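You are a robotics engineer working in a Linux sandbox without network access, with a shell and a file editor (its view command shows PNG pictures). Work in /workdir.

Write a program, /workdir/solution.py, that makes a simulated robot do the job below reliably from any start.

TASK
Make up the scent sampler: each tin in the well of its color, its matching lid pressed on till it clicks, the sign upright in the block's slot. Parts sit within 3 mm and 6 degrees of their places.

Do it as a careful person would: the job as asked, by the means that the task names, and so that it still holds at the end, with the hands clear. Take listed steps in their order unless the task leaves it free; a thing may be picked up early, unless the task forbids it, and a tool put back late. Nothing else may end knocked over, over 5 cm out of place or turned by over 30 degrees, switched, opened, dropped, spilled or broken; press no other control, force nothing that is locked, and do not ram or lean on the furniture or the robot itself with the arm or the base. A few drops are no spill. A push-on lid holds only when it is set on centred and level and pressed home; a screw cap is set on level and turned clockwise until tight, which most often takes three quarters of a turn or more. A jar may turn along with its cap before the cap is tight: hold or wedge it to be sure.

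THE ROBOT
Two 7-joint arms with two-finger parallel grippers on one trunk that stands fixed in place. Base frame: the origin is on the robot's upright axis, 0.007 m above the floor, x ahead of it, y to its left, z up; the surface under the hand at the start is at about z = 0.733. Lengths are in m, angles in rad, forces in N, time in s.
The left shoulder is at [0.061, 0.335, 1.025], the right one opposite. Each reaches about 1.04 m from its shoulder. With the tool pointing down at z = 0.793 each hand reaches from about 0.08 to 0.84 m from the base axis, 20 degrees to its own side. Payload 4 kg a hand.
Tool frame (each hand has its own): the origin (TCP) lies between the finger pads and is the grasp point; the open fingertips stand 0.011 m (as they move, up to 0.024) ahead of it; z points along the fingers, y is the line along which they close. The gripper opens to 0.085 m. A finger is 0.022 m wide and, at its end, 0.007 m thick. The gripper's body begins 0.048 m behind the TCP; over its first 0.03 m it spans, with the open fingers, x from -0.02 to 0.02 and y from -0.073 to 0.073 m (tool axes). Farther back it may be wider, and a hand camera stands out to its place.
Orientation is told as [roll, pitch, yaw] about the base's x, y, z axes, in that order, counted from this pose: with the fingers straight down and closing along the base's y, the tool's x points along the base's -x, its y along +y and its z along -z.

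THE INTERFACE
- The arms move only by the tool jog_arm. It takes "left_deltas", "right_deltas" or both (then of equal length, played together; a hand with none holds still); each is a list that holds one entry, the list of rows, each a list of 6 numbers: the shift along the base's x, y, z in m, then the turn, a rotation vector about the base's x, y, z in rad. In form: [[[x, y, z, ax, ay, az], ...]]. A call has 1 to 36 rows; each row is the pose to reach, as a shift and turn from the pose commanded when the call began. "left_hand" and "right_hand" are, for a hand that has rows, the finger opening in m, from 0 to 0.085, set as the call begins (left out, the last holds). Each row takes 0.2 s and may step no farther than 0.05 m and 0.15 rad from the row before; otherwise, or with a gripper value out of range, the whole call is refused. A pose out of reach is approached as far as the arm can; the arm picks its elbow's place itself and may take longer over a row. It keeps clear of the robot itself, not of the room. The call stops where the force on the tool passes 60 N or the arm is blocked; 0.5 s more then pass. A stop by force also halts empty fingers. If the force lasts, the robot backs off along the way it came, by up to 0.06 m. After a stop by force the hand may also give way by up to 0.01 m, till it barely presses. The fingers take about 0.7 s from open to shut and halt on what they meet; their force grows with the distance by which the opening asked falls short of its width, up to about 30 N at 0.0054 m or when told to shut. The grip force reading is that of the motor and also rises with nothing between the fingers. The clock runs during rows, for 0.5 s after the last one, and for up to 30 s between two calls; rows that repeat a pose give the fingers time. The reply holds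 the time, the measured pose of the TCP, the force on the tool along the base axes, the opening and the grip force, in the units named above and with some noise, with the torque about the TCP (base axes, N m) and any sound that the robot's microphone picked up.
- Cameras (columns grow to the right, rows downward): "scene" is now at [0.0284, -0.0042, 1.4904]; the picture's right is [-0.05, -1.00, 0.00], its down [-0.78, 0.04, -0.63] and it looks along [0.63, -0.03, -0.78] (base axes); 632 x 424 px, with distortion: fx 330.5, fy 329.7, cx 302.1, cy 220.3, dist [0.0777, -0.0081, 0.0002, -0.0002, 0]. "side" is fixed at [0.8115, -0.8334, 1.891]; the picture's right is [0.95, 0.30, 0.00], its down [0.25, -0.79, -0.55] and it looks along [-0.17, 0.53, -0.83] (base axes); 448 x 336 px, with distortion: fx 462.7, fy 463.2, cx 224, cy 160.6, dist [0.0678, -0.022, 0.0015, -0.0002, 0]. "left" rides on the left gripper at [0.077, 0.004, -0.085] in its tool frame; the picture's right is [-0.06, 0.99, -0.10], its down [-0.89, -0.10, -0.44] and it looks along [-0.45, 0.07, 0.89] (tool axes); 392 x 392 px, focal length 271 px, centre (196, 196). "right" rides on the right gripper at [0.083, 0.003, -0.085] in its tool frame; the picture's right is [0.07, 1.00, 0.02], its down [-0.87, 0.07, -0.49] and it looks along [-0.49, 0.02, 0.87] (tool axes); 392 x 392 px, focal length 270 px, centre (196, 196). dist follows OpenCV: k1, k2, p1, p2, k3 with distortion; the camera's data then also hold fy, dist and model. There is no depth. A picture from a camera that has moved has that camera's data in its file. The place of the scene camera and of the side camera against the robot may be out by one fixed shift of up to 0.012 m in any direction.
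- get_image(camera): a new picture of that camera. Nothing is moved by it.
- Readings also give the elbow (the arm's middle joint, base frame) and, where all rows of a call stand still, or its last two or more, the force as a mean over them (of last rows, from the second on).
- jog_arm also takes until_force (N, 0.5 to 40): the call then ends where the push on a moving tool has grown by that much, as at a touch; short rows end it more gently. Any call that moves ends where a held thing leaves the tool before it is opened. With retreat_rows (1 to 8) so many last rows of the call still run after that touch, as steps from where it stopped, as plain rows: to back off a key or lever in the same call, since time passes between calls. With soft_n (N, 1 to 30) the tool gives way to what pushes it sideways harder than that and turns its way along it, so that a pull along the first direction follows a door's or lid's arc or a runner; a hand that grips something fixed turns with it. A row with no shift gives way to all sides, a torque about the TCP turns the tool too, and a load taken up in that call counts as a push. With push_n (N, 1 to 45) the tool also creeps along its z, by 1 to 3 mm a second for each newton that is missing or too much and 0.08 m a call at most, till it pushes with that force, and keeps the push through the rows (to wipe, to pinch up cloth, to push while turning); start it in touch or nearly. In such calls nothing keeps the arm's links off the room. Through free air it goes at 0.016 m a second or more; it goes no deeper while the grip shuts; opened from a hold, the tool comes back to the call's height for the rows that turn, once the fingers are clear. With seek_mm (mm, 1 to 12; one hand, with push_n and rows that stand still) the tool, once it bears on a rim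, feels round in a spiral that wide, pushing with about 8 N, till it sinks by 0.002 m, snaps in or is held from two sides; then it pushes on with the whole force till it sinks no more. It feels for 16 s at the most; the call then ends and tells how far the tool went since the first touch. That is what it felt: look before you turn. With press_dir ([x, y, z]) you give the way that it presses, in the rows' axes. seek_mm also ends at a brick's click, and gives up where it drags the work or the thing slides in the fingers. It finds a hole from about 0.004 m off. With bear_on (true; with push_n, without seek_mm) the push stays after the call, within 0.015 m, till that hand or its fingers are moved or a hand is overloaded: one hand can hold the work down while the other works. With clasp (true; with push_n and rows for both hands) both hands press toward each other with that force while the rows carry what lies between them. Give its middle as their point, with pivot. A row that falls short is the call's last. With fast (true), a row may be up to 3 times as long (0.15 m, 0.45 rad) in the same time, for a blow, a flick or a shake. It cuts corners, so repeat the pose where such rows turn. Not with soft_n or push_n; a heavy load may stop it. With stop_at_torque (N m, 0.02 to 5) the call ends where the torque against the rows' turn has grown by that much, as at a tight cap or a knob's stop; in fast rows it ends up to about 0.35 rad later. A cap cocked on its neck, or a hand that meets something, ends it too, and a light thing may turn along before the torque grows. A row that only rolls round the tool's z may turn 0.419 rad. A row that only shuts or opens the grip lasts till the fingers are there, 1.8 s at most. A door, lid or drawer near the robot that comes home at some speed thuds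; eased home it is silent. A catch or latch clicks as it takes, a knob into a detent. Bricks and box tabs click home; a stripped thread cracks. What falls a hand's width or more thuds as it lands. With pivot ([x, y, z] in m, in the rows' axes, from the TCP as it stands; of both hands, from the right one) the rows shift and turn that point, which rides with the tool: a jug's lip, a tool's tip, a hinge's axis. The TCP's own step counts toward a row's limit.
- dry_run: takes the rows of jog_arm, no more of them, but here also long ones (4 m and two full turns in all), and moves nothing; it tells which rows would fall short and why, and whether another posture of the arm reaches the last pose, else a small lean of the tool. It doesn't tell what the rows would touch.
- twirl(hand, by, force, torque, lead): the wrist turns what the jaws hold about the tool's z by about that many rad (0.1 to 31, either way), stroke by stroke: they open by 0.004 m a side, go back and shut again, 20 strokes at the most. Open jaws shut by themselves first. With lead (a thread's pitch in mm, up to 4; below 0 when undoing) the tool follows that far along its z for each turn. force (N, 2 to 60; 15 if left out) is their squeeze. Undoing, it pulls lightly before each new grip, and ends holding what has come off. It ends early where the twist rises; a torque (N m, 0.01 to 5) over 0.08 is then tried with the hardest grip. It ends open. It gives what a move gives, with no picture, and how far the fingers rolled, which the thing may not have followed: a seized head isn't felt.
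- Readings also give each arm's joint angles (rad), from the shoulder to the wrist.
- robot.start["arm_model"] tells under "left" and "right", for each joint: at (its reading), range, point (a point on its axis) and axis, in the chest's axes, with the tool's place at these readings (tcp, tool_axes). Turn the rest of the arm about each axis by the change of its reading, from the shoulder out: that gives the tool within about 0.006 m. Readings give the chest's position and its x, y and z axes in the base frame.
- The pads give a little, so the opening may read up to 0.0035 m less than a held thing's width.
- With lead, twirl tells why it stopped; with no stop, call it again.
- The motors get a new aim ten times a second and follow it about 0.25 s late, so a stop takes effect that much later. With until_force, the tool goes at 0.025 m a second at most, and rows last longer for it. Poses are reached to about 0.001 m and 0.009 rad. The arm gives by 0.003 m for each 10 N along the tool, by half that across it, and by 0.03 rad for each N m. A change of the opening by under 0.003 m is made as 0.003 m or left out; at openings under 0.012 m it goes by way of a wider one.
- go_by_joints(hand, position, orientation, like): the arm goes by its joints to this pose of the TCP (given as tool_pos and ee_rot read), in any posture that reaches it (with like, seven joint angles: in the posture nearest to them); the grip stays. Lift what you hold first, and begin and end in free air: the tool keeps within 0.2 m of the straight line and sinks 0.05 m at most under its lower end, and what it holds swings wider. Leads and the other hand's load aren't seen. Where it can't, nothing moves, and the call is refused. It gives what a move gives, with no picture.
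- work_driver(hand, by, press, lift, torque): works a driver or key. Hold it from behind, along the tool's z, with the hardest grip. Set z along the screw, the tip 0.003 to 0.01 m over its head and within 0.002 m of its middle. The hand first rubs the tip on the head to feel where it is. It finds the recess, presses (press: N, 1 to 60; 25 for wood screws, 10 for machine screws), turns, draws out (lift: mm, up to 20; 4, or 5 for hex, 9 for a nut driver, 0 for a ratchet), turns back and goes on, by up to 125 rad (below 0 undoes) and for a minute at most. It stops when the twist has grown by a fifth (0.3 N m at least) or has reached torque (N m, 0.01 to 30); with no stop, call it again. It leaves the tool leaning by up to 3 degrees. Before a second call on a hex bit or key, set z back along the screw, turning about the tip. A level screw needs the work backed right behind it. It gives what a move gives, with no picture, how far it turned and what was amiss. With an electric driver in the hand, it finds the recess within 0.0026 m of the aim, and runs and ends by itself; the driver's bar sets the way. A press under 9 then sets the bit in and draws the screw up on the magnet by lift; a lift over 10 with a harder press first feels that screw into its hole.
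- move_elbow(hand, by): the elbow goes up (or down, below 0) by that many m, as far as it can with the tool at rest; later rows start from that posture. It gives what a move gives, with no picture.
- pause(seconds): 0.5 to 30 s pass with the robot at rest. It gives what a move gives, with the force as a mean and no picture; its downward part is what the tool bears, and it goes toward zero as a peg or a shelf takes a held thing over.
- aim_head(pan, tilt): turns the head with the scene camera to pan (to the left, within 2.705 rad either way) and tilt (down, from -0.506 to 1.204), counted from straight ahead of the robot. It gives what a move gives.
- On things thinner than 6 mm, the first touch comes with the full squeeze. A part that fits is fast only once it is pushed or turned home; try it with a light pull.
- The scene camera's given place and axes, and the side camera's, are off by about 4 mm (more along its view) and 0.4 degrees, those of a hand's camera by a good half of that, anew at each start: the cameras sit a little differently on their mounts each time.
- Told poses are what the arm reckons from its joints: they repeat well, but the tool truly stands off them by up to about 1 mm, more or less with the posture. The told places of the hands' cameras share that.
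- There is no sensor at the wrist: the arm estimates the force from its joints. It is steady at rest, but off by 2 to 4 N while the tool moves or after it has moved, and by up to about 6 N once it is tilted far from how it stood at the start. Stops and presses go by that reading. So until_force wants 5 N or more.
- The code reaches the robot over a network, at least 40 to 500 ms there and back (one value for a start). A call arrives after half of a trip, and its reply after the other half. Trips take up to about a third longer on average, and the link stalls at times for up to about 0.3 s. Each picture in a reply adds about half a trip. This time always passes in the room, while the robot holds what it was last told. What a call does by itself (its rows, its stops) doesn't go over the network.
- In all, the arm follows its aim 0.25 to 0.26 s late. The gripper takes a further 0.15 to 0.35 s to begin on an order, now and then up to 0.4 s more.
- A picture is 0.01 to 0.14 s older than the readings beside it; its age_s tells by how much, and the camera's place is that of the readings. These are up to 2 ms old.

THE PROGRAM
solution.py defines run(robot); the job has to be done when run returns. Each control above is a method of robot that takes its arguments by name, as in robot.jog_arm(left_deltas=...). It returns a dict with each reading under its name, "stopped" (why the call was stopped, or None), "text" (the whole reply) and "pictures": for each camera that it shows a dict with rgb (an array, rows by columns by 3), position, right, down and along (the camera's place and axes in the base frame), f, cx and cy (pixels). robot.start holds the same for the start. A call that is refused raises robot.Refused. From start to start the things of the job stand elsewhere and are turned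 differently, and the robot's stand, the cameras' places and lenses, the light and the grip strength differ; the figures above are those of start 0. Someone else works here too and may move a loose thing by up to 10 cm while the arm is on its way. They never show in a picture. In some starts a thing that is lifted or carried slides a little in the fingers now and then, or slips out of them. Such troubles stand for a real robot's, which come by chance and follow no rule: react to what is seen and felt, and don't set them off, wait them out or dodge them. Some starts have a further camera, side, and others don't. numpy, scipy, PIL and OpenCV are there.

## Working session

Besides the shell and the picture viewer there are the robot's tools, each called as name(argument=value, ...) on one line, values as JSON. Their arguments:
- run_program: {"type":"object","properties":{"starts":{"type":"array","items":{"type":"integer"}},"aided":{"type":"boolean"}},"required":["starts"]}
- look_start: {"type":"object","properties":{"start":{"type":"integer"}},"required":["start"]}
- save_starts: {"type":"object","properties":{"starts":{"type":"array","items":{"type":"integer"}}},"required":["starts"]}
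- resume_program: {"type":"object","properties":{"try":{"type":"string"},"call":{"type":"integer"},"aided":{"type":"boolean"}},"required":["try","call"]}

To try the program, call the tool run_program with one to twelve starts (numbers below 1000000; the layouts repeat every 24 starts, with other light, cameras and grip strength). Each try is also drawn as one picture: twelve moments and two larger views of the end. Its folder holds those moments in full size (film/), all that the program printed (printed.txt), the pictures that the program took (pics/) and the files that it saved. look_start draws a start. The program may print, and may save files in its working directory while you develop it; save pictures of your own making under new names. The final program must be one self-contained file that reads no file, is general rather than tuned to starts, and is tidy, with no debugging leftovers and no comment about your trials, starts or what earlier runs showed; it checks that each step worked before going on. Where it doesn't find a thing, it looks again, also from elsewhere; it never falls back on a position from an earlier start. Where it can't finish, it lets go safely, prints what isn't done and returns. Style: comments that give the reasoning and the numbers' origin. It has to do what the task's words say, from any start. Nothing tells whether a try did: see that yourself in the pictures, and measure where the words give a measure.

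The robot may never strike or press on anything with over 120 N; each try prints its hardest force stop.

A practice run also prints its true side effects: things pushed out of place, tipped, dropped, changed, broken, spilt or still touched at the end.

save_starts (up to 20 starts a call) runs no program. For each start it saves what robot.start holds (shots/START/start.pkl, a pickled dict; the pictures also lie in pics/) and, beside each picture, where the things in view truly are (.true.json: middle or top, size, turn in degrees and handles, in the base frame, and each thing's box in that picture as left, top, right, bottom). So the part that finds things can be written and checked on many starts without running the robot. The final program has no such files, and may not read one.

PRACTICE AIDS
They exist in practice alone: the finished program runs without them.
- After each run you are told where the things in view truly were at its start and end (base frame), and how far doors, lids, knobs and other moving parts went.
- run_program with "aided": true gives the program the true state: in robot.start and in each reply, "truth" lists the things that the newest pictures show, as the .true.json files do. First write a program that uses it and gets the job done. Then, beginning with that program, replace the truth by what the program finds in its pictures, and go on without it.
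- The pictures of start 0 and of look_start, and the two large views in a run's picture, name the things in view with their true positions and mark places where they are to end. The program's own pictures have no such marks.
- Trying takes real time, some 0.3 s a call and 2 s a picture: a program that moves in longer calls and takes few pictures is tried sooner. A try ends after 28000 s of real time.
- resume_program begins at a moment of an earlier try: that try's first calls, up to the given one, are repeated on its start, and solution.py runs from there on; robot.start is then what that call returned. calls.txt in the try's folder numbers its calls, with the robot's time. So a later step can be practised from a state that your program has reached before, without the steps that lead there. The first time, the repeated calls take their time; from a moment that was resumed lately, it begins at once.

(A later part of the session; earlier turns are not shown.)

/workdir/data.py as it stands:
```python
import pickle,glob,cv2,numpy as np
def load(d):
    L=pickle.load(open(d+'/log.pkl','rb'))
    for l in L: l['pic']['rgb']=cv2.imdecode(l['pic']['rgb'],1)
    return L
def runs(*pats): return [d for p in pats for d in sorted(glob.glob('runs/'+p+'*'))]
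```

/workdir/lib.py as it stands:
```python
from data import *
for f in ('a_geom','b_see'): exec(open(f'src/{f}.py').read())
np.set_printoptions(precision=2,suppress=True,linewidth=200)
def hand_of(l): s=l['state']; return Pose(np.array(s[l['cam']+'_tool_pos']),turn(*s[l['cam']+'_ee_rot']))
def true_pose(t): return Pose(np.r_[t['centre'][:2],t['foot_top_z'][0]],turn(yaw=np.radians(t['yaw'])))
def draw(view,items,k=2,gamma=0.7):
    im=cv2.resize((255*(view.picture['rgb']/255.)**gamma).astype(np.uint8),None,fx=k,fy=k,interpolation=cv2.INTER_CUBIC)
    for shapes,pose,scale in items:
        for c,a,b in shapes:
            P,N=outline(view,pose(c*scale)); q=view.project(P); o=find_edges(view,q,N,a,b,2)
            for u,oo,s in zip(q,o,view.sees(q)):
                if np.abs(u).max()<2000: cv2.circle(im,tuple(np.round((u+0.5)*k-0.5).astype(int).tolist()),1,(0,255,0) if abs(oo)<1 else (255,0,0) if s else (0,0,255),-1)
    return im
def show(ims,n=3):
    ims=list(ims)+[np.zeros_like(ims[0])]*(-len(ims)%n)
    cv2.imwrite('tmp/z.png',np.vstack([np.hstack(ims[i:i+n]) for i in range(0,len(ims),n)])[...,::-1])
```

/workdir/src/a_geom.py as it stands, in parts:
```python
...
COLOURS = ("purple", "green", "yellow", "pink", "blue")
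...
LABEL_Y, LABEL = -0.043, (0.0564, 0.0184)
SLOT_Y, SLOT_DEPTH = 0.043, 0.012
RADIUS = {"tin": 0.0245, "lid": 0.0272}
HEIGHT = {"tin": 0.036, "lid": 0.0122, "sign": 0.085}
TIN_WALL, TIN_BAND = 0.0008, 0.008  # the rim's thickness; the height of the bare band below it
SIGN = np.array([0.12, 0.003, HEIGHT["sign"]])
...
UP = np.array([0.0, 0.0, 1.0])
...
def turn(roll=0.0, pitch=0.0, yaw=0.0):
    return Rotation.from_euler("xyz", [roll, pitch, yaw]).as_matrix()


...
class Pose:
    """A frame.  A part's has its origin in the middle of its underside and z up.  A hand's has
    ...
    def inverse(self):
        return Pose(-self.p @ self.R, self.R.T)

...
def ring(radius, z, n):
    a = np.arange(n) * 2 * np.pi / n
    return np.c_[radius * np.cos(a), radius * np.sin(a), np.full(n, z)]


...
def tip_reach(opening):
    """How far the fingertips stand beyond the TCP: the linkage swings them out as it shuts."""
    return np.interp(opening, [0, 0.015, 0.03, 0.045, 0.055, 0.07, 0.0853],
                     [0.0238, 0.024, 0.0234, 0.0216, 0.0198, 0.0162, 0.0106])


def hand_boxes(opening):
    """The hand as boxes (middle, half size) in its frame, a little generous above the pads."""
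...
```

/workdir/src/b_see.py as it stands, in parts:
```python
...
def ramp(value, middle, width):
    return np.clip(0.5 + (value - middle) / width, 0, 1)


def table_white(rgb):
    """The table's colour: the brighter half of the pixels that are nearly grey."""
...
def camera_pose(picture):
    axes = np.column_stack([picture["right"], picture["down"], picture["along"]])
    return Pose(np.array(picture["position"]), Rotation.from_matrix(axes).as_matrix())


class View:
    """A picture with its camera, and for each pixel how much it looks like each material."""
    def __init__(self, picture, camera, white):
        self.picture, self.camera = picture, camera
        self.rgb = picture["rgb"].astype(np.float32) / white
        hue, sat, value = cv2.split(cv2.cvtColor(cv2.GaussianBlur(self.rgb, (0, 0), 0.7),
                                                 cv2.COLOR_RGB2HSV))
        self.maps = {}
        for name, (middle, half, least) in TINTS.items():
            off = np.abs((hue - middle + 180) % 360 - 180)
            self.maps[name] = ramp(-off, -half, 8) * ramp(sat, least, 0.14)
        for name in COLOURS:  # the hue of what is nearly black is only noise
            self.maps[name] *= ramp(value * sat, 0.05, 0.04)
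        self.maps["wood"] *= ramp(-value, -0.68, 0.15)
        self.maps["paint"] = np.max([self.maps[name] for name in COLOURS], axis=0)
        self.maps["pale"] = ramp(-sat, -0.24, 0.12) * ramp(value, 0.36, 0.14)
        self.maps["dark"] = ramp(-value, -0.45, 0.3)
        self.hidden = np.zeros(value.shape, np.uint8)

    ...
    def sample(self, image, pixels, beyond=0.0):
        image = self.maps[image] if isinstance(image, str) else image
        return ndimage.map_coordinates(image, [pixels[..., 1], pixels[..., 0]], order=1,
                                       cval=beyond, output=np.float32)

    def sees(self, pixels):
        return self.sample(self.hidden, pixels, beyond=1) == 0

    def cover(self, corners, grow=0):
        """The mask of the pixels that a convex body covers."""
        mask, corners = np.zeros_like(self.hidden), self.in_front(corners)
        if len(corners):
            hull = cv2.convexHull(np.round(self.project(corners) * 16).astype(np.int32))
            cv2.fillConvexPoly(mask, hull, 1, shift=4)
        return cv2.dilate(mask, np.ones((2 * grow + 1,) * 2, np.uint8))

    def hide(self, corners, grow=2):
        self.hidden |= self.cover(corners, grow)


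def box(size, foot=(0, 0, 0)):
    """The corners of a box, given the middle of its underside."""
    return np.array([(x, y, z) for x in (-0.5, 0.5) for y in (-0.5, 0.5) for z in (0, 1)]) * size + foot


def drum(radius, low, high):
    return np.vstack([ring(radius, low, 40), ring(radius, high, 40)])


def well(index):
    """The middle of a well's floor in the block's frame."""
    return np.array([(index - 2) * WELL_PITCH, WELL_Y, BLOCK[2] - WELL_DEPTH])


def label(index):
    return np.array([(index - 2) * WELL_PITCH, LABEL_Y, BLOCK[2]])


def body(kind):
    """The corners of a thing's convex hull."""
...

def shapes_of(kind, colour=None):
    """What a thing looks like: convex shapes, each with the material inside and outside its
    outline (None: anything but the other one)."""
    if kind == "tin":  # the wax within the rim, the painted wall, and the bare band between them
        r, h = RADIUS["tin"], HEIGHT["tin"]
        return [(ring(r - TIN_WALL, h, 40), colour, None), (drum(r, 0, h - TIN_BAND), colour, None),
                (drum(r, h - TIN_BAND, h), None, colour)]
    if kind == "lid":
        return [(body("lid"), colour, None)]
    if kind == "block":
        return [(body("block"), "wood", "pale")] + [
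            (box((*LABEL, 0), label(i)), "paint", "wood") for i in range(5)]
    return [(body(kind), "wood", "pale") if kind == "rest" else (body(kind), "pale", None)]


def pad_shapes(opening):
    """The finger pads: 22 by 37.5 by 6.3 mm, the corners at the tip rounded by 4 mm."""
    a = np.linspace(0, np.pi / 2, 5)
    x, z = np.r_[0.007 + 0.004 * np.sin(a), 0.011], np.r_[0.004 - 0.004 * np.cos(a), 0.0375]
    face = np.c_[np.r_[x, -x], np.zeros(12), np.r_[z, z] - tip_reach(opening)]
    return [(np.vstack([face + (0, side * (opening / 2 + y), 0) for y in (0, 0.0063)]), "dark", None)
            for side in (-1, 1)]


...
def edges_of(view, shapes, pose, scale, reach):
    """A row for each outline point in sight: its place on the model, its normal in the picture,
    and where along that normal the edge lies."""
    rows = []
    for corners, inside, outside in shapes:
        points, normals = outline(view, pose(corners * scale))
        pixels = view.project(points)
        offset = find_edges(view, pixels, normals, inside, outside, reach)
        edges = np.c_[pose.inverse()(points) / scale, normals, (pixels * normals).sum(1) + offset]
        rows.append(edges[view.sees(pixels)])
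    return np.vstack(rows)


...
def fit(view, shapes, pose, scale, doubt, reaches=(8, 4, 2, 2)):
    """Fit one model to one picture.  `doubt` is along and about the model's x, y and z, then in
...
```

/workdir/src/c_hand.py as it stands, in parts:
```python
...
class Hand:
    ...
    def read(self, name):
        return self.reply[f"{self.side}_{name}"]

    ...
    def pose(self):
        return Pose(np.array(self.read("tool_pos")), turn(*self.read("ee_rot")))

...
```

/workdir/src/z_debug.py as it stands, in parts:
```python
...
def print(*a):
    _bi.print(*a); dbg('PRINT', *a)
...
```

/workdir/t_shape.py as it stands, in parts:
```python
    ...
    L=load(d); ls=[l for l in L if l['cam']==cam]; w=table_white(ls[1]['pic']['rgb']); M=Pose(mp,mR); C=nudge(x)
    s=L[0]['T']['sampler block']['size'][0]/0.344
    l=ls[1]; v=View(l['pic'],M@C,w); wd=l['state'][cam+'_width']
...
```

View /workdir/tmp/z.png

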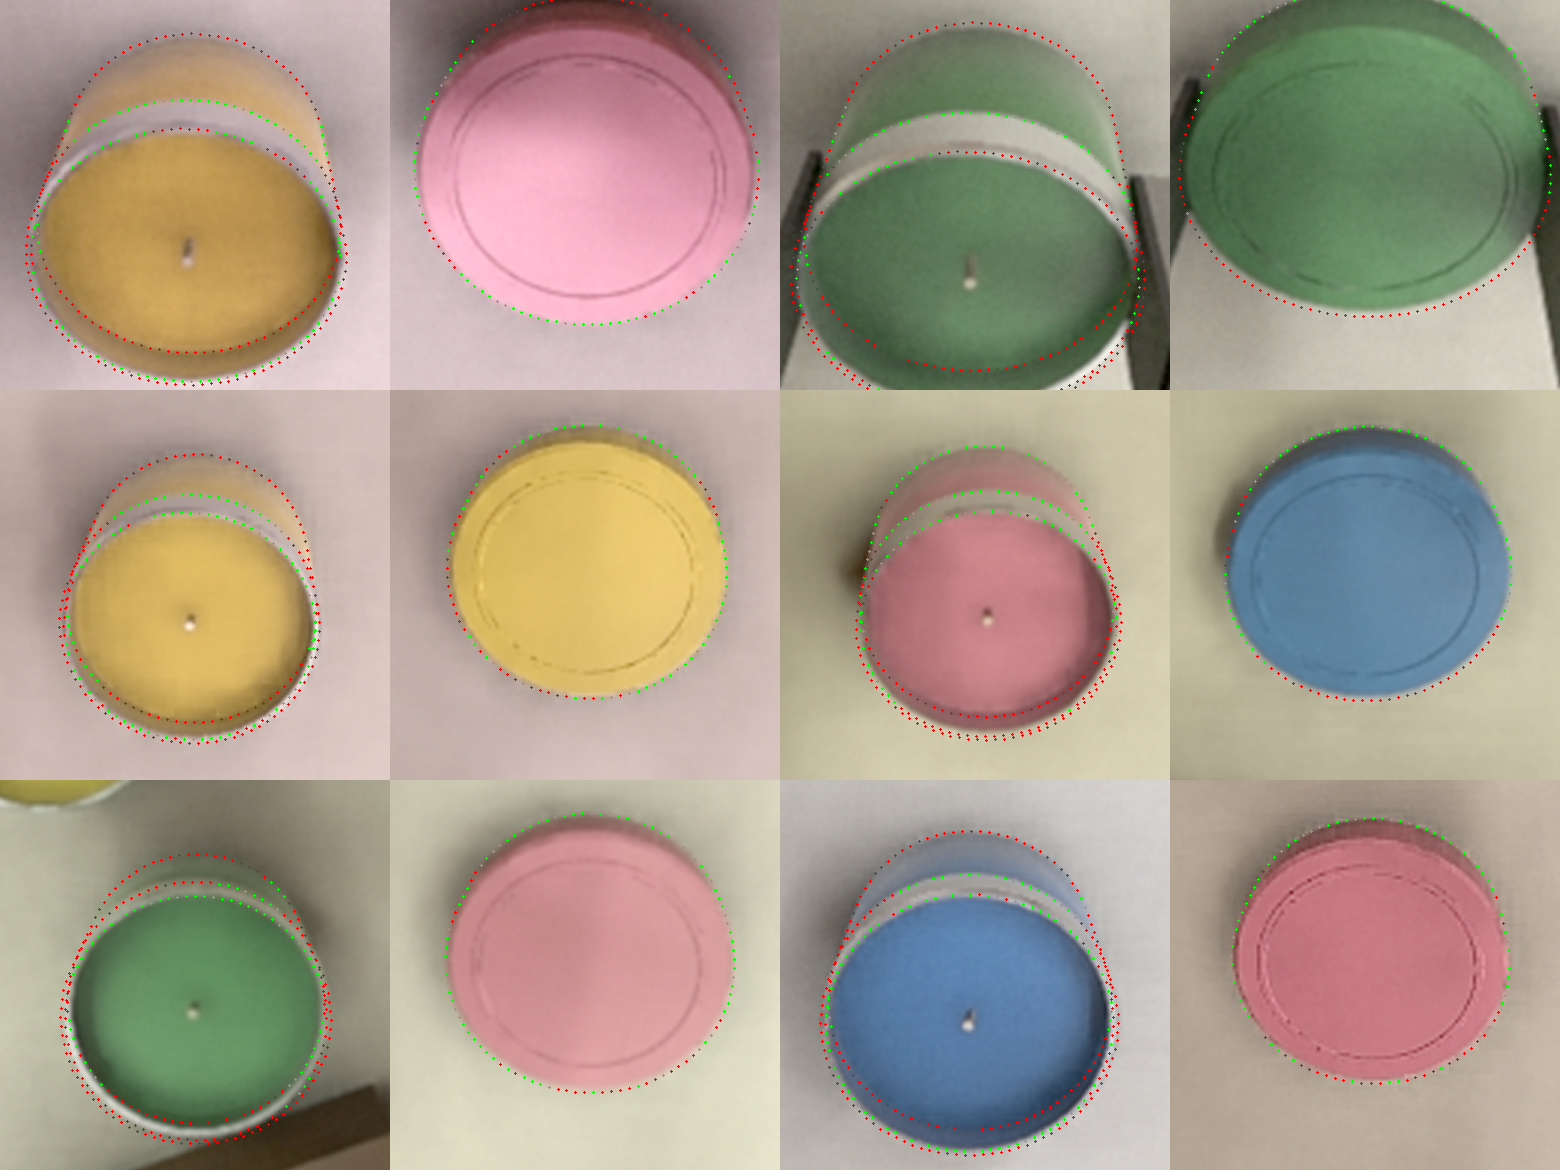

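```bash
cd /workdir; python3 - <<'E'
s=open('src/b_see.py').read()
a=s.index('    if kind == "tin":  # the wax'); b=s.index('def pad_shapes')
s=s[:a]+'''    if kind == "tin":  # from above its glossy wall mirrors the table: only mouth and band are crisp
        r, h = RADIUS["tin"], HEIGHT["tin"]
        if lying:
            return [(drum(r, 0, h - TIN_BAND), colour, None)]
        return [(ring(r - TIN_WALL, h, 40), colour, None), (ring(r, h - TIN_BAND, 40), None, colour)]
    if kind == "lid":
        return [(body("lid"), colour, None)]
    if kind == "block":
        labels = [(box((*LABEL, 0), label(i)), "paint", "wood") for i in range(5)]
        return labels + [(body("block"), "wood", "pale")]
    return [(body(kind), "wood", "pale") if kind == "rest" else (body(kind), "pale", None)]


'''+s[b:]
s=s.replace('def shapes_of(kind, colour=None):','def shapes_of(kind, colour=None, lying=False):').replace('convex shapes, each with the material inside and outside its\n    outline','convex shapes from front to back, each with the material inside and\n    outside its outline')
s=s.replace('''    rows = []
    for corners, inside''','''    rows, hidden = [], view.hidden
    for corners, inside''').replace('''        rows.append(edges[view.sees(pixels)])
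''','''        rows.append(edges[view.sample(hidden, pixels, beyond=1) == 0])
        hidden = hidden | view.cover(pose(corners * scale))
''')
open('src/b_see.py','w').write(s)
s=open('src/a_geom.py').read()
s=s.replace('"lid": 0.0272','"lid": 0.0268').replace('0.0008, 0.008','0.0012, 0.009')
open('src/a_geom.py','w').write(s)
E
cat > t_held.py <<'E'
from lib import *
import sys
out={'tin':[],'lid':[]}; ims=[]
for d in runs('006','007','008'):
  L=load(d); B0=true_pose(L[0]['T']['sampler block']); s0=L[0]['T']['sampler block']['size'][0]/0.344
  for cam in('left','right'):
    ls=[l for l in L if l['cam']==cam]; w=table_white(ls[1]['pic']['rgb'])
    Ms=[hand_of(l).inverse()@camera_pose(l['pic']) for l in ls]; M=Pose(np.median([m.p for m in Ms],0),Rotation.from_matrix([m.R for m in Ms]).mean().as_matrix())
    l=ls[1]; v=View(l['pic'],M,w); wd=l['state'][cam+'_width']
    for sg in(-1,1): v.hide(box((0.024,0.03,0.05),(0,sg*(wd/2+0.021),-tip_reach(wd)+0.003)),1); v.hide(box((0.03,0.04,0.03),(0,sg*(wd/2+0.015),-tip_reach(wd)+0.034)),1)
    p,_,sh=fit(v,pad_shapes(wd),Pose(np.zeros(3)),1,[.003]*3+[0]*4,(14,7,3,2)); C=M.inverse()@p.inverse()@M
    v=View(ls[0]['pic'],camera_pose(ls[0]['pic'])@C,w); B,s,sh2=fit(v,shapes_of('block'),B0,s0,[.005,.005,0,.005,.005,.02,.02]); B=Pose(B.p,turn(yaw=B.yaw)); e=[]
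    for a,b in zip(ls,ls[1:]):
        if not (a['tag'].startswith('pic<inhand<do') and b['tag'].startswith('pic<inhand<do')): continue
        H=camera_pose(a['pic'])@M.inverse(); n=min((k for k in a['T'] if ' tin ' in k),key=lambda k:np.linalg.norm(a['T'][k]['centre']-H.p)); col=n.split()[0]; kind='lid' if 'lid' in n else 'tin'
        P=Pose(true_pose(a['T'][n]).p,H.R); v=View(a['pic'],camera_pose(a['pic'])@C,w); S=shapes_of(kind,col); wd=a['state'][cam+'_width']
        for sg in(-1,1): v.hide(H(box((0.022,0.007,0.03),(0,sg*(wd/2+0.0035),-tip_reach(wd)+0.02))),1)
        P0=H@Pose(H.inverse()(P.p)*[1,0,1]+np.random.randn(3)*[.001,0,.002])
        p,_,sh=fit(v,S,P0,s,[.003,.001,.003,0,0,0,0],(12,6,3,2)); p2,_,_=fit(v,S,p,s,[.003,.001,.003,0,.05,0,0],(3,2))
        im=[(S,p,s)]; v1=View(a['pic'],v.camera,w)
        v.hide(p(body(kind)*s),3)
        for k,t in a['T'].items():
            if ' tin ' in k: v.hide(true_pose(t)(body('lid' if 'lid' in k else 'tin')*s),3)
        for c,h in zip(*hand_boxes(wd)):
            if c[2]<0.05 and abs(c[1])>0.001: v.hide(H(box(2*h,c-UP*h[2])),3)
        b1,_,shb=fit(v,shapes_of('block'),B,s,[.003,.003,.002,.005,.005,.01,0]); W=b1(well(COLOURS.index(col))*s)
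        fin=np.array(L[-1]['T'][n]['centre']); 
        if np.linalg.norm(np.array(L[-1]['T']['sampler block']['centre'])-a['T']['sampler block']['centre'])>0.0015: continue
        tr=P.p-np.r_[fin[:2],B0.p[2]+0.014*s0]
        r=np.r_[((p.p-W)-tr)@H.R*1e3,(p.p-P.p)@H.R*1e3,H.inverse()(p.p)[1]*1e3,(p2.p-p.p)@H.R[:,0]*1e3,sh,shb]; out[kind].append(r); e.append(r)
        if np.abs(r[:2]).max()>1.7 or sh<0.55: ims.append(draw(v1,im+[(shapes_of('block'),b1,s)],2)[100:700,100:700]); print('   ',d,n,r)
    if e: print(d[5:],cam,round(s/s0,4),len(e),np.mean(e,0))
for k,o in out.items(): print(k,len(o)); print(np.percentile(o,[2,16,50,84,98],axis=0))
if ims: show(ims[:6],3)
E
time python3 t_held.py
```

```text
    runs/006_start1 green tin lid [-2.11 -0.16  0.5  -0.53  0.22  0.38  0.04 -0.06  0.81  0.47]
006_start1 left 0.9987 4 [-0.91 -0.37  0.28  0.21 -0.01  0.12  0.02  0.28  0.82  0.53]
006_start1 right 1.0009 6 [ 0.16  0.07  0.31 -0.57 -0.48  0.58 -0.19  0.3   0.71  0.71]
    runs/006_start8 green tin lid [-2.11 -1.18  0.54 -1.54  0.06  0.01 -0.1  -0.12  0.64  0.71]
006_start8 left 0.9927 5 [-0.52 -1.23  0.24 -0.39 -0.2  -0.49 -0.1   0.24  0.77  0.57]
006_start8 right 1.0231 3 [-0.44  0.57  1.6   1.88  0.01 -3.15 -0.15  0.1   0.72  0.52]
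    runs/007_start13 green tin candle [ 1.86 -0.67 -1.18  0.7   0.29 -1.47 -0.06  0.41  0.83  0.74]
007_start13 left 1.0007 2 [ 1.61 -0.37 -1.01  0.68  0.52 -1.22 -0.1   0.29  0.84  0.85]
    runs/007_start13 blue tin lid [-2.52 -0.86  1.71  0.83 -0.82 -2.24 -0.36  0.07  0.7   0.86]
007_start13 right 1.0257 8 [-0.74 -0.44  1.12  1.48 -0.75 -2.61 -0.32  0.36  0.75  0.87]
007_start18 left 0.9985 5 [-0.45 -0.76  0.68  0.8   0.08 -0.42 -0.08  0.13  0.73  0.69]
    runs/007_start18 yellow tin lid [-0.1  -0.38  1.94  1.7   0.08 -2.16 -0.12  0.32  0.47  0.81]
007_start18 right 1.0204 5 [-0.52 -0.81  1.58  2.01  0.06 -2.54 -0.18  0.15  0.66  0.83]
007_start20 right 1.0013 10 [-0.18 -0.72  0.21 -0.33 -0.08  0.21 -0.24  0.31  0.72  0.97]
007_start21 left 1.0028 3 [ 1.12 -0.28 -0.06  1.43 -0.99 -0.83 -0.12 -0.34  0.82  0.56]
    runs/007_start21 green tin lid [-1.93  1.56  3.02  3.3   0.17 -3.54  0.05  0.16  0.65  0.75]
    runs/007_start21 blue tin lid [-2.14 -0.88  3.18  1.96 -0.35 -3.75 -0.2   0.2   0.6   0.9 ]
007_start21 right 1.0364 7 [-0.91 -0.49  2.6   2.81 -0.22 -4.08 -0.1   0.34  0.67  0.87]
007_start3 left 0.9981 1 [-0.23  0.8  -0.41  0.86 -0.32 -0.09 -0.35  0.67  0.77  0.77]
007_start7 left 0.9972 4 [-1.09 -1.16  0.44 -0.01 -0.32 -0.29  0.01  0.35  0.74  0.83]
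    runs/007_start7 yellow tin candle [ 1.87 -1.03  0.32  2.08 -0.75 -0.47 -0.25  0.24  0.84  0.98]
007_start7 right 1.0019 6 [ 0.37  0.32  0.75  1.25 -0.65  0.22 -0.19  0.32  0.71  0.89]
    runs/008_start10 purple tin lid [-2.44 -1.01  0.15 -0.9  -0.63 -0.3  -0.04  0.13  0.73  0.99]
008_start10 left 1.0008 7 [-0.9  -0.64  0.24 -0.13 -0.54 -0.13 -0.09  0.42  0.73  0.91]
008_start10 right 0.9987 3 [ 0.11 -0.84  0.01 -0.47  0.6  -0.07 -0.1   0.25  0.78  0.97]
008_start11 left 0.999 1 [-0.92  0.49  1.65 -0.02  0.26  0.25 -0.27 -0.05  0.83  0.99]
    runs/008_start11 yellow tin lid [-1.8   0.29  2.9  -0.18 -1.03 -0.63 -0.13  0.28  0.54  0.97]
    runs/008_start11 pink tin lid [-0.62  0.25  0.99  0.82 -0.65 -2.65 -0.09  0.2   0.5   0.89]
008_start11 right 1.0236 9 [-0.19  0.56  1.22  1.35 -0.63 -2.46 -0.14 -0.16  0.68  0.93]
008_start12 left 1.002 3 [-0.56 -0.36  0.36  0.29 -0.06 -0.09 -0.04  0.3   0.77  0.7 ]
008_start12 right 0.9997 7 [-0.3  -0.91  0.66 -0.41 -0.06  0.23 -0.12  0.12  0.73  0.84]
    runs/008_start14 purple tin candle [-1.86 -0.71  0.57  0.35 -0.36  0.4  -0.21  0.84  0.78  0.8 ]
    runs/008_start14 purple tin lid [-2.17 -1.12  0.61 -0.32 -0.3   0.38  0.08  0.26  0.68  0.82]
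    runs/008_start14 yellow tin lid [-1.31 -1.17  1.   -0.32  0.17  1.04  0.06  0.06  0.55  0.6 ]
008_start14 left 0.9995 10 [-0.64 -0.9   0.49  0.29 -0.12  0.36 -0.05  0.42  0.71  0.77]
    runs/008_start15 purple tin lid [-1.89 -1.22  0.36 -0.76 -0.15 -0.13  0.21  0.2   0.82  1.  ]
008_start15 left 1.0016 2 [-1.44 -0.87  0.55 -0.38 -0.07  0.1   0.13  0.41  0.83  1.  ]
    runs/008_start15 blue tin lid [-1.73  0.73  0.55 -0.49  0.51  0.98  0.04  0.41  0.61  0.68]
008_start15 right 1.0025 8 [ 0.09 -0.51  0.61 -0.41 -0.41  0.83 -0.13  0.5   0.73  0.87]
008_start16 left 1.0012 2 [ 0.16 -0.53  0.18  0.62 -0.03 -0.4  -0.18  0.32  0.81  0.94]
    runs/008_start16 yellow tin candle [ 0.57 -1.73 -0.13  1.56 -0.79 -0.29 -0.16  0.72  0.8   0.95]
    runs/008_start16 blue tin candle [-0.3  -1.83  0.44  1.46 -0.34 -0.49 -0.22  0.74  0.77  0.96]
    runs/008_start16 purple tin lid [-1.23 -0.46  0.39  0.24  0.28 -0.17 -0.1   0.32  0.55  0.99]
    runs/008_start16 yellow tin lid [-1.01 -1.27  0.27  0.04 -0.7   0.18 -0.06  0.24  0.54  0.96]
    runs/008_start16 blue tin lid [-1.88 -0.75  0.35 -0.02  0.23  0.27 -0.12  0.01  0.64  0.96]
008_start16 right 1.0016 8 [-0.62 -0.9   0.21  0.68 -0.22 -0.06 -0.15  0.42  0.67  0.95]
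008_start4 left 0.9981 3 [ 0.41 -0.02 -0.1   0.27  0.35 -0.3   0.06 -0.08  0.79  0.93]
    runs/008_start4 yellow tin lid [-1.78 -0.6   0.67 -0.76 -0.48  0.45 -0.1  -0.11  0.58  0.74]
008_start4 right 1.0027 7 [-0.5  -0.44  0.55  0.12 -0.34  0.6  -0.14  0.32  0.7   0.84]
    runs/008_start5 purple tin candle [-1.95 -0.49  0.84  0.25  0.33  0.15 -0.05  0.52  0.8   0.71]
    runs/008_start5 purple tin lid [-2.41 -0.43  0.16 -0.53  0.33 -0.45 -0.05  0.07  0.67  0.62]
    runs/008_start5 green tin lid [-2.17 -0.38  0.34 -0.04  0.35 -0.4  -0.04  0.24  0.7   0.53]
    runs/008_start5 yellow tin lid [-2.14 -0.92  0.23 -0.4  -0.25 -0.12 -0.06  0.12  0.5   0.47]
008_start5 left 0.999 6 [-1.76 -0.57  0.34  0.22  0.19 -0.2  -0.03  0.37  0.72  0.52]
    runs/008_start5 blue tin lid [-0.96 -1.88  0.03 -0.61 -0.16 -0.69 -0.09  0.05  0.68  0.84]
008_start5 right 0.9948 3 [-0.41 -1.41  0.38 -0.57  0.09 -0.3  -0.13  0.16  0.74  0.79]
    runs/008_start6 purple tin candle [-1.78 -0.27  0.87  0.64  0.61  0.84 -0.01  1.02  0.85  0.89]
    runs/008_start6 purple tin lid [-2.86 -0.13  0.39 -0.45  0.7   0.23 -0.    0.27  0.69  0.84]
008_start6 left 0.9963 3 [-1.37 -0.51  0.42  0.38  0.58  0.38  0.03  0.84  0.8   0.85]
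008_start6 right 0.9992 7 [ 0.06  0.09  0.29  0.54 -0.16  0.27 -0.09  0.38  0.72  0.88]
    runs/008_start9 purple tin lid [-2.01 -0.41  0.35 -1.21  1.05  0.3   0.12  0.1   0.68  0.84]
008_start9 left 0.9973 5 [-0.46 -0.84  0.25 -0.57  0.46  0.19  0.09  0.39  0.74  0.77]
008_start9 right 1.0034 5 [ 0.09 -0.12  0.91 -0.09 -0.45  0.97 -0.16  0.47  0.71  0.92]
tin 85
[[-1.8  -1.71 -0.87 -0.47 -1.19 -4.15 -0.42 -0.71  0.72  0.45]
 [-0.82 -1.16 -0.14  0.08 -0.68 -1.34 -0.27  0.06  0.77  0.61]
 [ 0.29 -0.67  0.32  0.69 -0.23 -0.14 -0.15  0.52  0.82  0.84]
 [ 0.99  0.46  0.89  1.99  0.25  0.45 -0.    0.94  0.86  0.97]
 [ 1.52  0.91  1.6   2.75  0.62  1.    0.1   1.29  0.89  0.99]]
lid 83
[[-2.47 -1.44 -0.21 -1.49 -0.91 -3.82 -0.35 -0.23  0.5   0.47]
 [-1.87 -1.1   0.23 -0.94 -0.65 -2.09 -0.22 -0.04  0.58  0.69]
 [-0.96 -0.6   0.65 -0.4  -0.23  0.16 -0.08  0.1   0.65  0.88]
 [-0.29  0.16  1.72  0.94  0.33  0.68  0.    0.24  0.7   0.98]
 [ 0.44  1.18  3.08  2.86  0.68  1.15  0.12  0.38  0.8   0.99]]
real	0m23.328s
user	0m23.239s
sys	0m0.331s
```

```bash
cd /workdir; cat > t_cal.py <<'E'
from lib import *
ims=[]
for d in runs('006_start8','007_start13','007_start21'):
    L=load(d); B0=true_pose(L[0]['T']['sampler block']); s0=L[0]['T']['sampler block']['size'][0]/0.344; cam='right'
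    ls=[l for l in L if l['cam']==cam]; w=table_white(ls[1]['pic']['rgb'])
    Ms=[hand_of(l).inverse()@camera_pose(l['pic']) for l in ls]; M=Pose(np.median([m.p for m in Ms],0),Rotation.from_matrix([m.R for m in Ms]).mean().as_matrix())
    l=ls[1]; v=View(l['pic'],M,w); wd=l['state'][cam+'_width']
    for sg in(-1,1): v.hide(box((0.024,0.03,0.05),(0,sg*(wd/2+0.021),-tip_reach(wd)+0.003)),1); v.hide(box((0.03,0.04,0.03),(0,sg*(wd/2+0.015),-tip_reach(wd)+0.034)),1)
    p,_,sh=fit(v,pad_shapes(wd),Pose(np.zeros(3)),1,[.003]*3+[0]*4,(14,7,3,2)); C=M.inverse()@p.inverse()@M; ims.append(draw(v,[(pad_shapes(wd),p,1)],2)[400:]); print(p.p*1e3,sh,wd)
    v=View(ls[0]['pic'],camera_pose(ls[0]['pic'])@C,w); B,s,sh2=fit(v,shapes_of('block'),B0,s0,[.005,.005,0,.005,.005,.02,.02]); ims.append(draw(v,[(shapes_of('block'),B,s)],2)[400:]); print(s/s0,sh2,B.angles*1e3,(B.p-B0.p)*1e3,hand_of(ls[0]).p,(camera_pose(ls[0]['pic'])@M.inverse()).p,ls[0]['pic'].get('age_s'))
show(ims,2)
E
python3 t_cal.py; grep -B4 'PIC 4 ' runs/007_start21/trace.txt | cut -c1-170
```

```text
[-0.44 -4.17 -1.84] 0.7625 0.0851
1.023103775870492 0.6645161290322581 [    3.45   -24.32 -1550.51] [ 1.5  -2.77  0.  ] [ 0.66 -0.03  0.94] [ 0.67 -0.03  0.94] 0.016
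[-0.61  1.39 -5.75] 0.9545454545454546 0.0853
1.0257337677802862 0.6308411214953271 [    2.71   -16.97 -1571.  ] [ 2.65 -0.85  0.  ] [ 0.61 -0.17  0.94] [ 0.61 -0.17  0.94] 0.132
[-0.41 -0.95 -0.73] 0.9014084507042254 0.0851
1.0363882982130623 0.5956937799043063 [    1.59   -11.49 -1595.45] [ 1.56 -3.7   0.  ] [ 0.63 -0.09  0.95] [ 0.63 -0.09  0.95] 0.048
  #14 l 28.0 15  [0.2803, 0.6191, 0.9657] [0.0, 0.002, -3.138] F [0.0, 0.0, -1.2] w 0.0851 0.0 j [-0.3, 1.9, 0.8]
  #15 l 29.6 1  [0.2803, 0.6203, 0.9655] [0.0, 0.002, -3.138] F [0.1, -0.2, -0.7] w 0.0851 0.0 j [-0.3, 1.9, 0.8]
  #16 r 33.9 15  [0.6283, -0.0932, 0.9455] [0.001, 0.0, 1.555] F [0.2, 0.9, -0.2] w 0.0851 0.0 j [0.4, 0.9, -1.8]
  #17 r 35.4 1  [0.6283, -0.0922, 0.9455] [0.001, 0.0, 1.555] F [0.5, 0.3, -0.2] w 0.0851 0.0 j [0.4, 0.9, -1.8]
  #18 PIC 4 right pic<go<run<run
```

View /workdir/tmp/z.png

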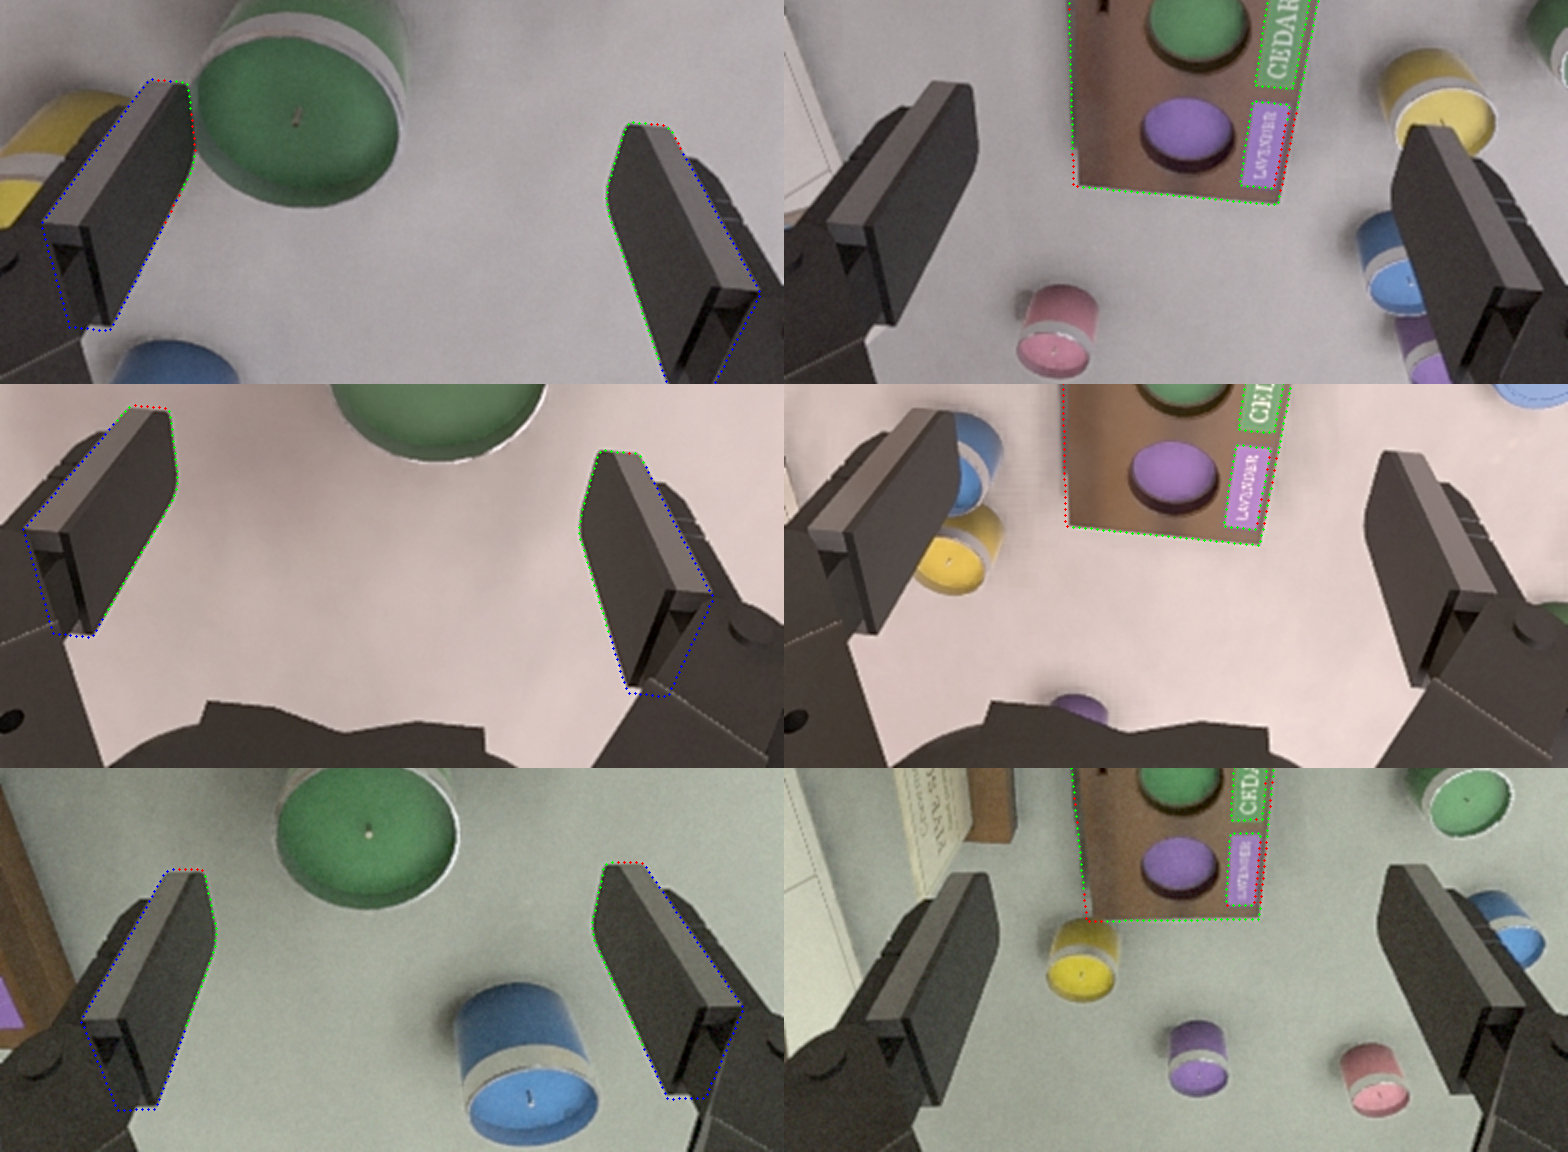

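```bash
cd /workdir; cat >> t_cal.py <<'E'
ims=[draw(v,[(shapes_of('block'),B,s)],2), cv2.resize((np.dstack([v.maps['wood'],v.maps['paint'],v.maps['pale']])*255).astype(np.uint8),None,fx=2,fy=2,interpolation=0)]
show(ims,2)
for r in [(8,),(8,4),(4,2)]:
    B,s,sh2=fit(v,shapes_of('block'),B0,s0,[.005,.005,0,.005,.005,.02,.02],r); print(r,s/s0,sh2)
E
python3 t_cal.py | tail -3
```

```text
(8,) 1.026370555477277 0.5745192307692307
(8, 4) 1.030232974491838 0.5875299760191847
(4, 2) 1.03110922907042 0.6298076923076923
```

View /workdir/tmp/z.png

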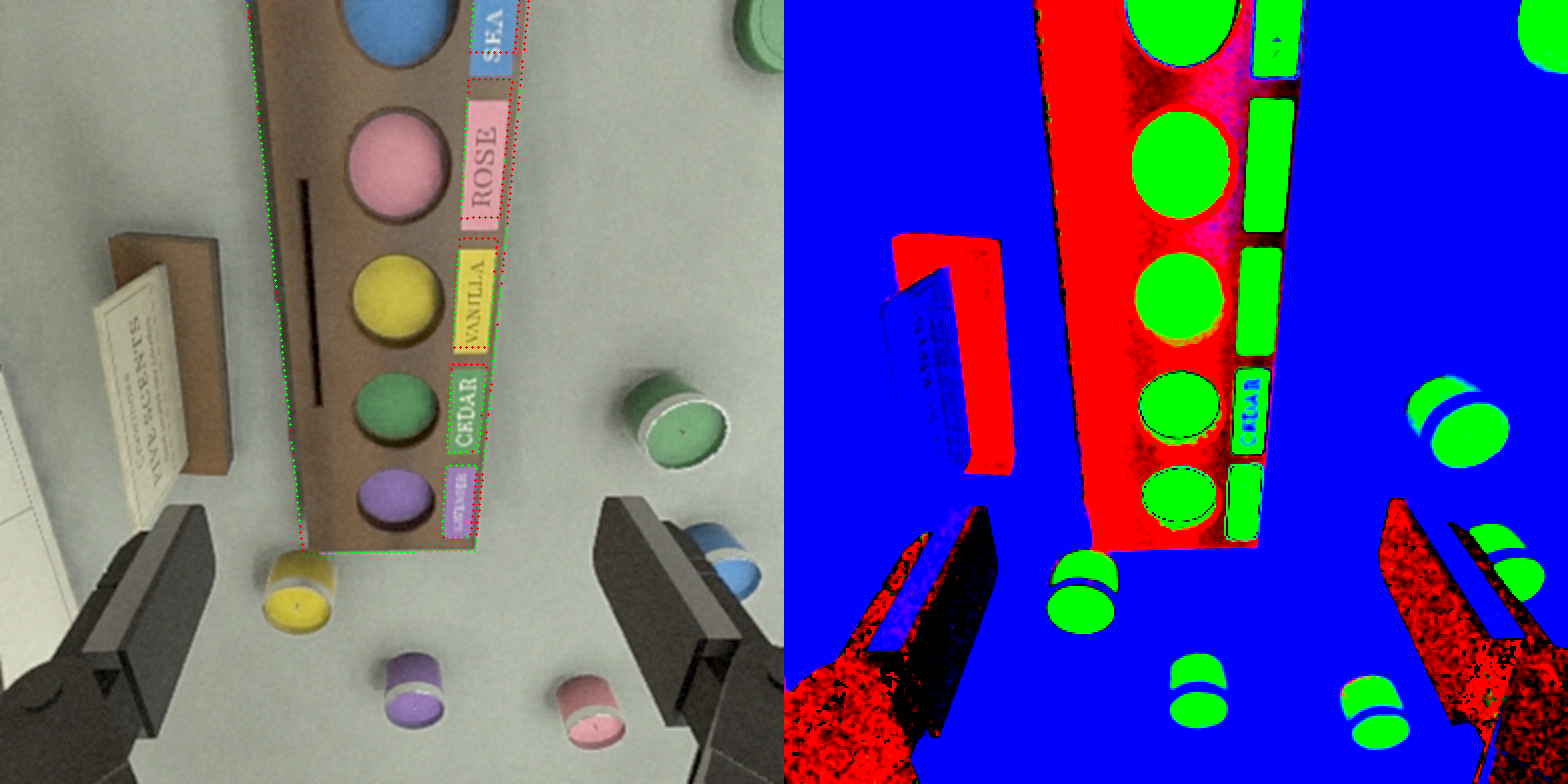

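```bash
cd /workdir; python3 - <<'E'
s=open('src/b_see.py').read()
s=s.replace('''        self.maps["pale"] =''','''        self.maps["dull"] = ramp(-value, -0.75, 0.15) * (1 - self.maps["paint"])  # wood, sheen and all
        self.maps["pale"] =''').replace('"paint", "wood") for i','"paint", "dull") for i').replace('[(body("block"), "wood", "pale")]','[(body("block"), "dull", "pale")]')
open('src/b_see.py','w').write(s)
s=open('t_held.py').read()
s=s.replace("r=np.r_[((p.p-W)-tr)@H.R*1e3,","W0=B0(well(COLOURS.index(col))*s0); r=np.r_[((p.p-W)-(P.p-W0))@H.R*1e3,((W-W0)@B0.R*1e3)[:2],((W-fin)@B0.R*1e3)[:2],((W-W0)@H.R*1e3),").replace("; print('   ',d,n,r)","").replace("    if e: print(d[5:],cam,round(s/s0,4),len(e),np.mean(e,0))","    SC.append((s/s0,sh2))").replace("ims=[]","ims=[]; SC=[]")+"print(np.percentile(SC,[0,5,50,95,100],axis=0).T*100)\n"
open('t_held.py','w').write(s)
E
python3 t_held.py
```

```text
tin 85
[[-1.31 -1.67 -5.76 -3.19 -1.53 -3.04 -1.52 -2.52 -2.9  -4.77 -0.44 -1.18 -4.52 -0.38 -0.65  0.71  0.56]
 [-0.59 -0.9  -0.42 -2.3  -0.79 -2.45 -1.04 -0.27 -0.89 -3.56  0.23 -0.66 -3.25 -0.26  0.07  0.76  0.73]
 [ 0.12 -0.16  0.37 -1.02 -0.1  -0.84 -0.32  1.11  0.06 -0.44  1.29 -0.22 -0.62 -0.13  0.52  0.82  0.97]
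 [ 0.96  0.65  0.95  0.35  0.89  0.57  0.93  2.3   0.79  0.1   2.59  0.27  0.33  0.02  0.91  0.85  0.99]
 [ 5.51  2.07  1.65  2.53  2.9   2.95  2.54  3.19  1.53  2.59  3.05  0.62  0.99  0.11  1.31  0.89  1.  ]]
lid 83
[[-2.21 -1.73 -4.48 -3.33 -1.48 -3.13 -1.54 -1.84 -2.74 -5.38 -1.45 -0.9  -3.31 -0.34 -0.24  0.51  0.58]
 [-1.72 -0.9   0.06 -2.47 -0.89 -2.48 -1.05  0.06 -0.59 -4.66 -0.74 -0.63 -2.49 -0.19 -0.01  0.57  0.75]
 [-1.08 -0.19  0.76 -1.25 -0.08 -1.05 -0.42  1.34  0.07 -0.51  0.27 -0.21 -0.42 -0.08  0.12  0.64  0.98]
 [-0.25  0.52  2.23  0.16  0.6   0.8   0.67  2.46  0.9   0.1   1.48  0.35  0.5   0.03  0.22  0.7   0.99]
 [ 3.82  2.3   2.69  1.99  2.73  2.84  2.41  3.33  1.5   1.48  2.34  0.67  1.17  0.12  0.38  0.79  1.  ]]
[[ 99.29  99.61 100.15 102.87 103.25]
 [ 74.94  81.35  95.78 100.   100.  ]]
```

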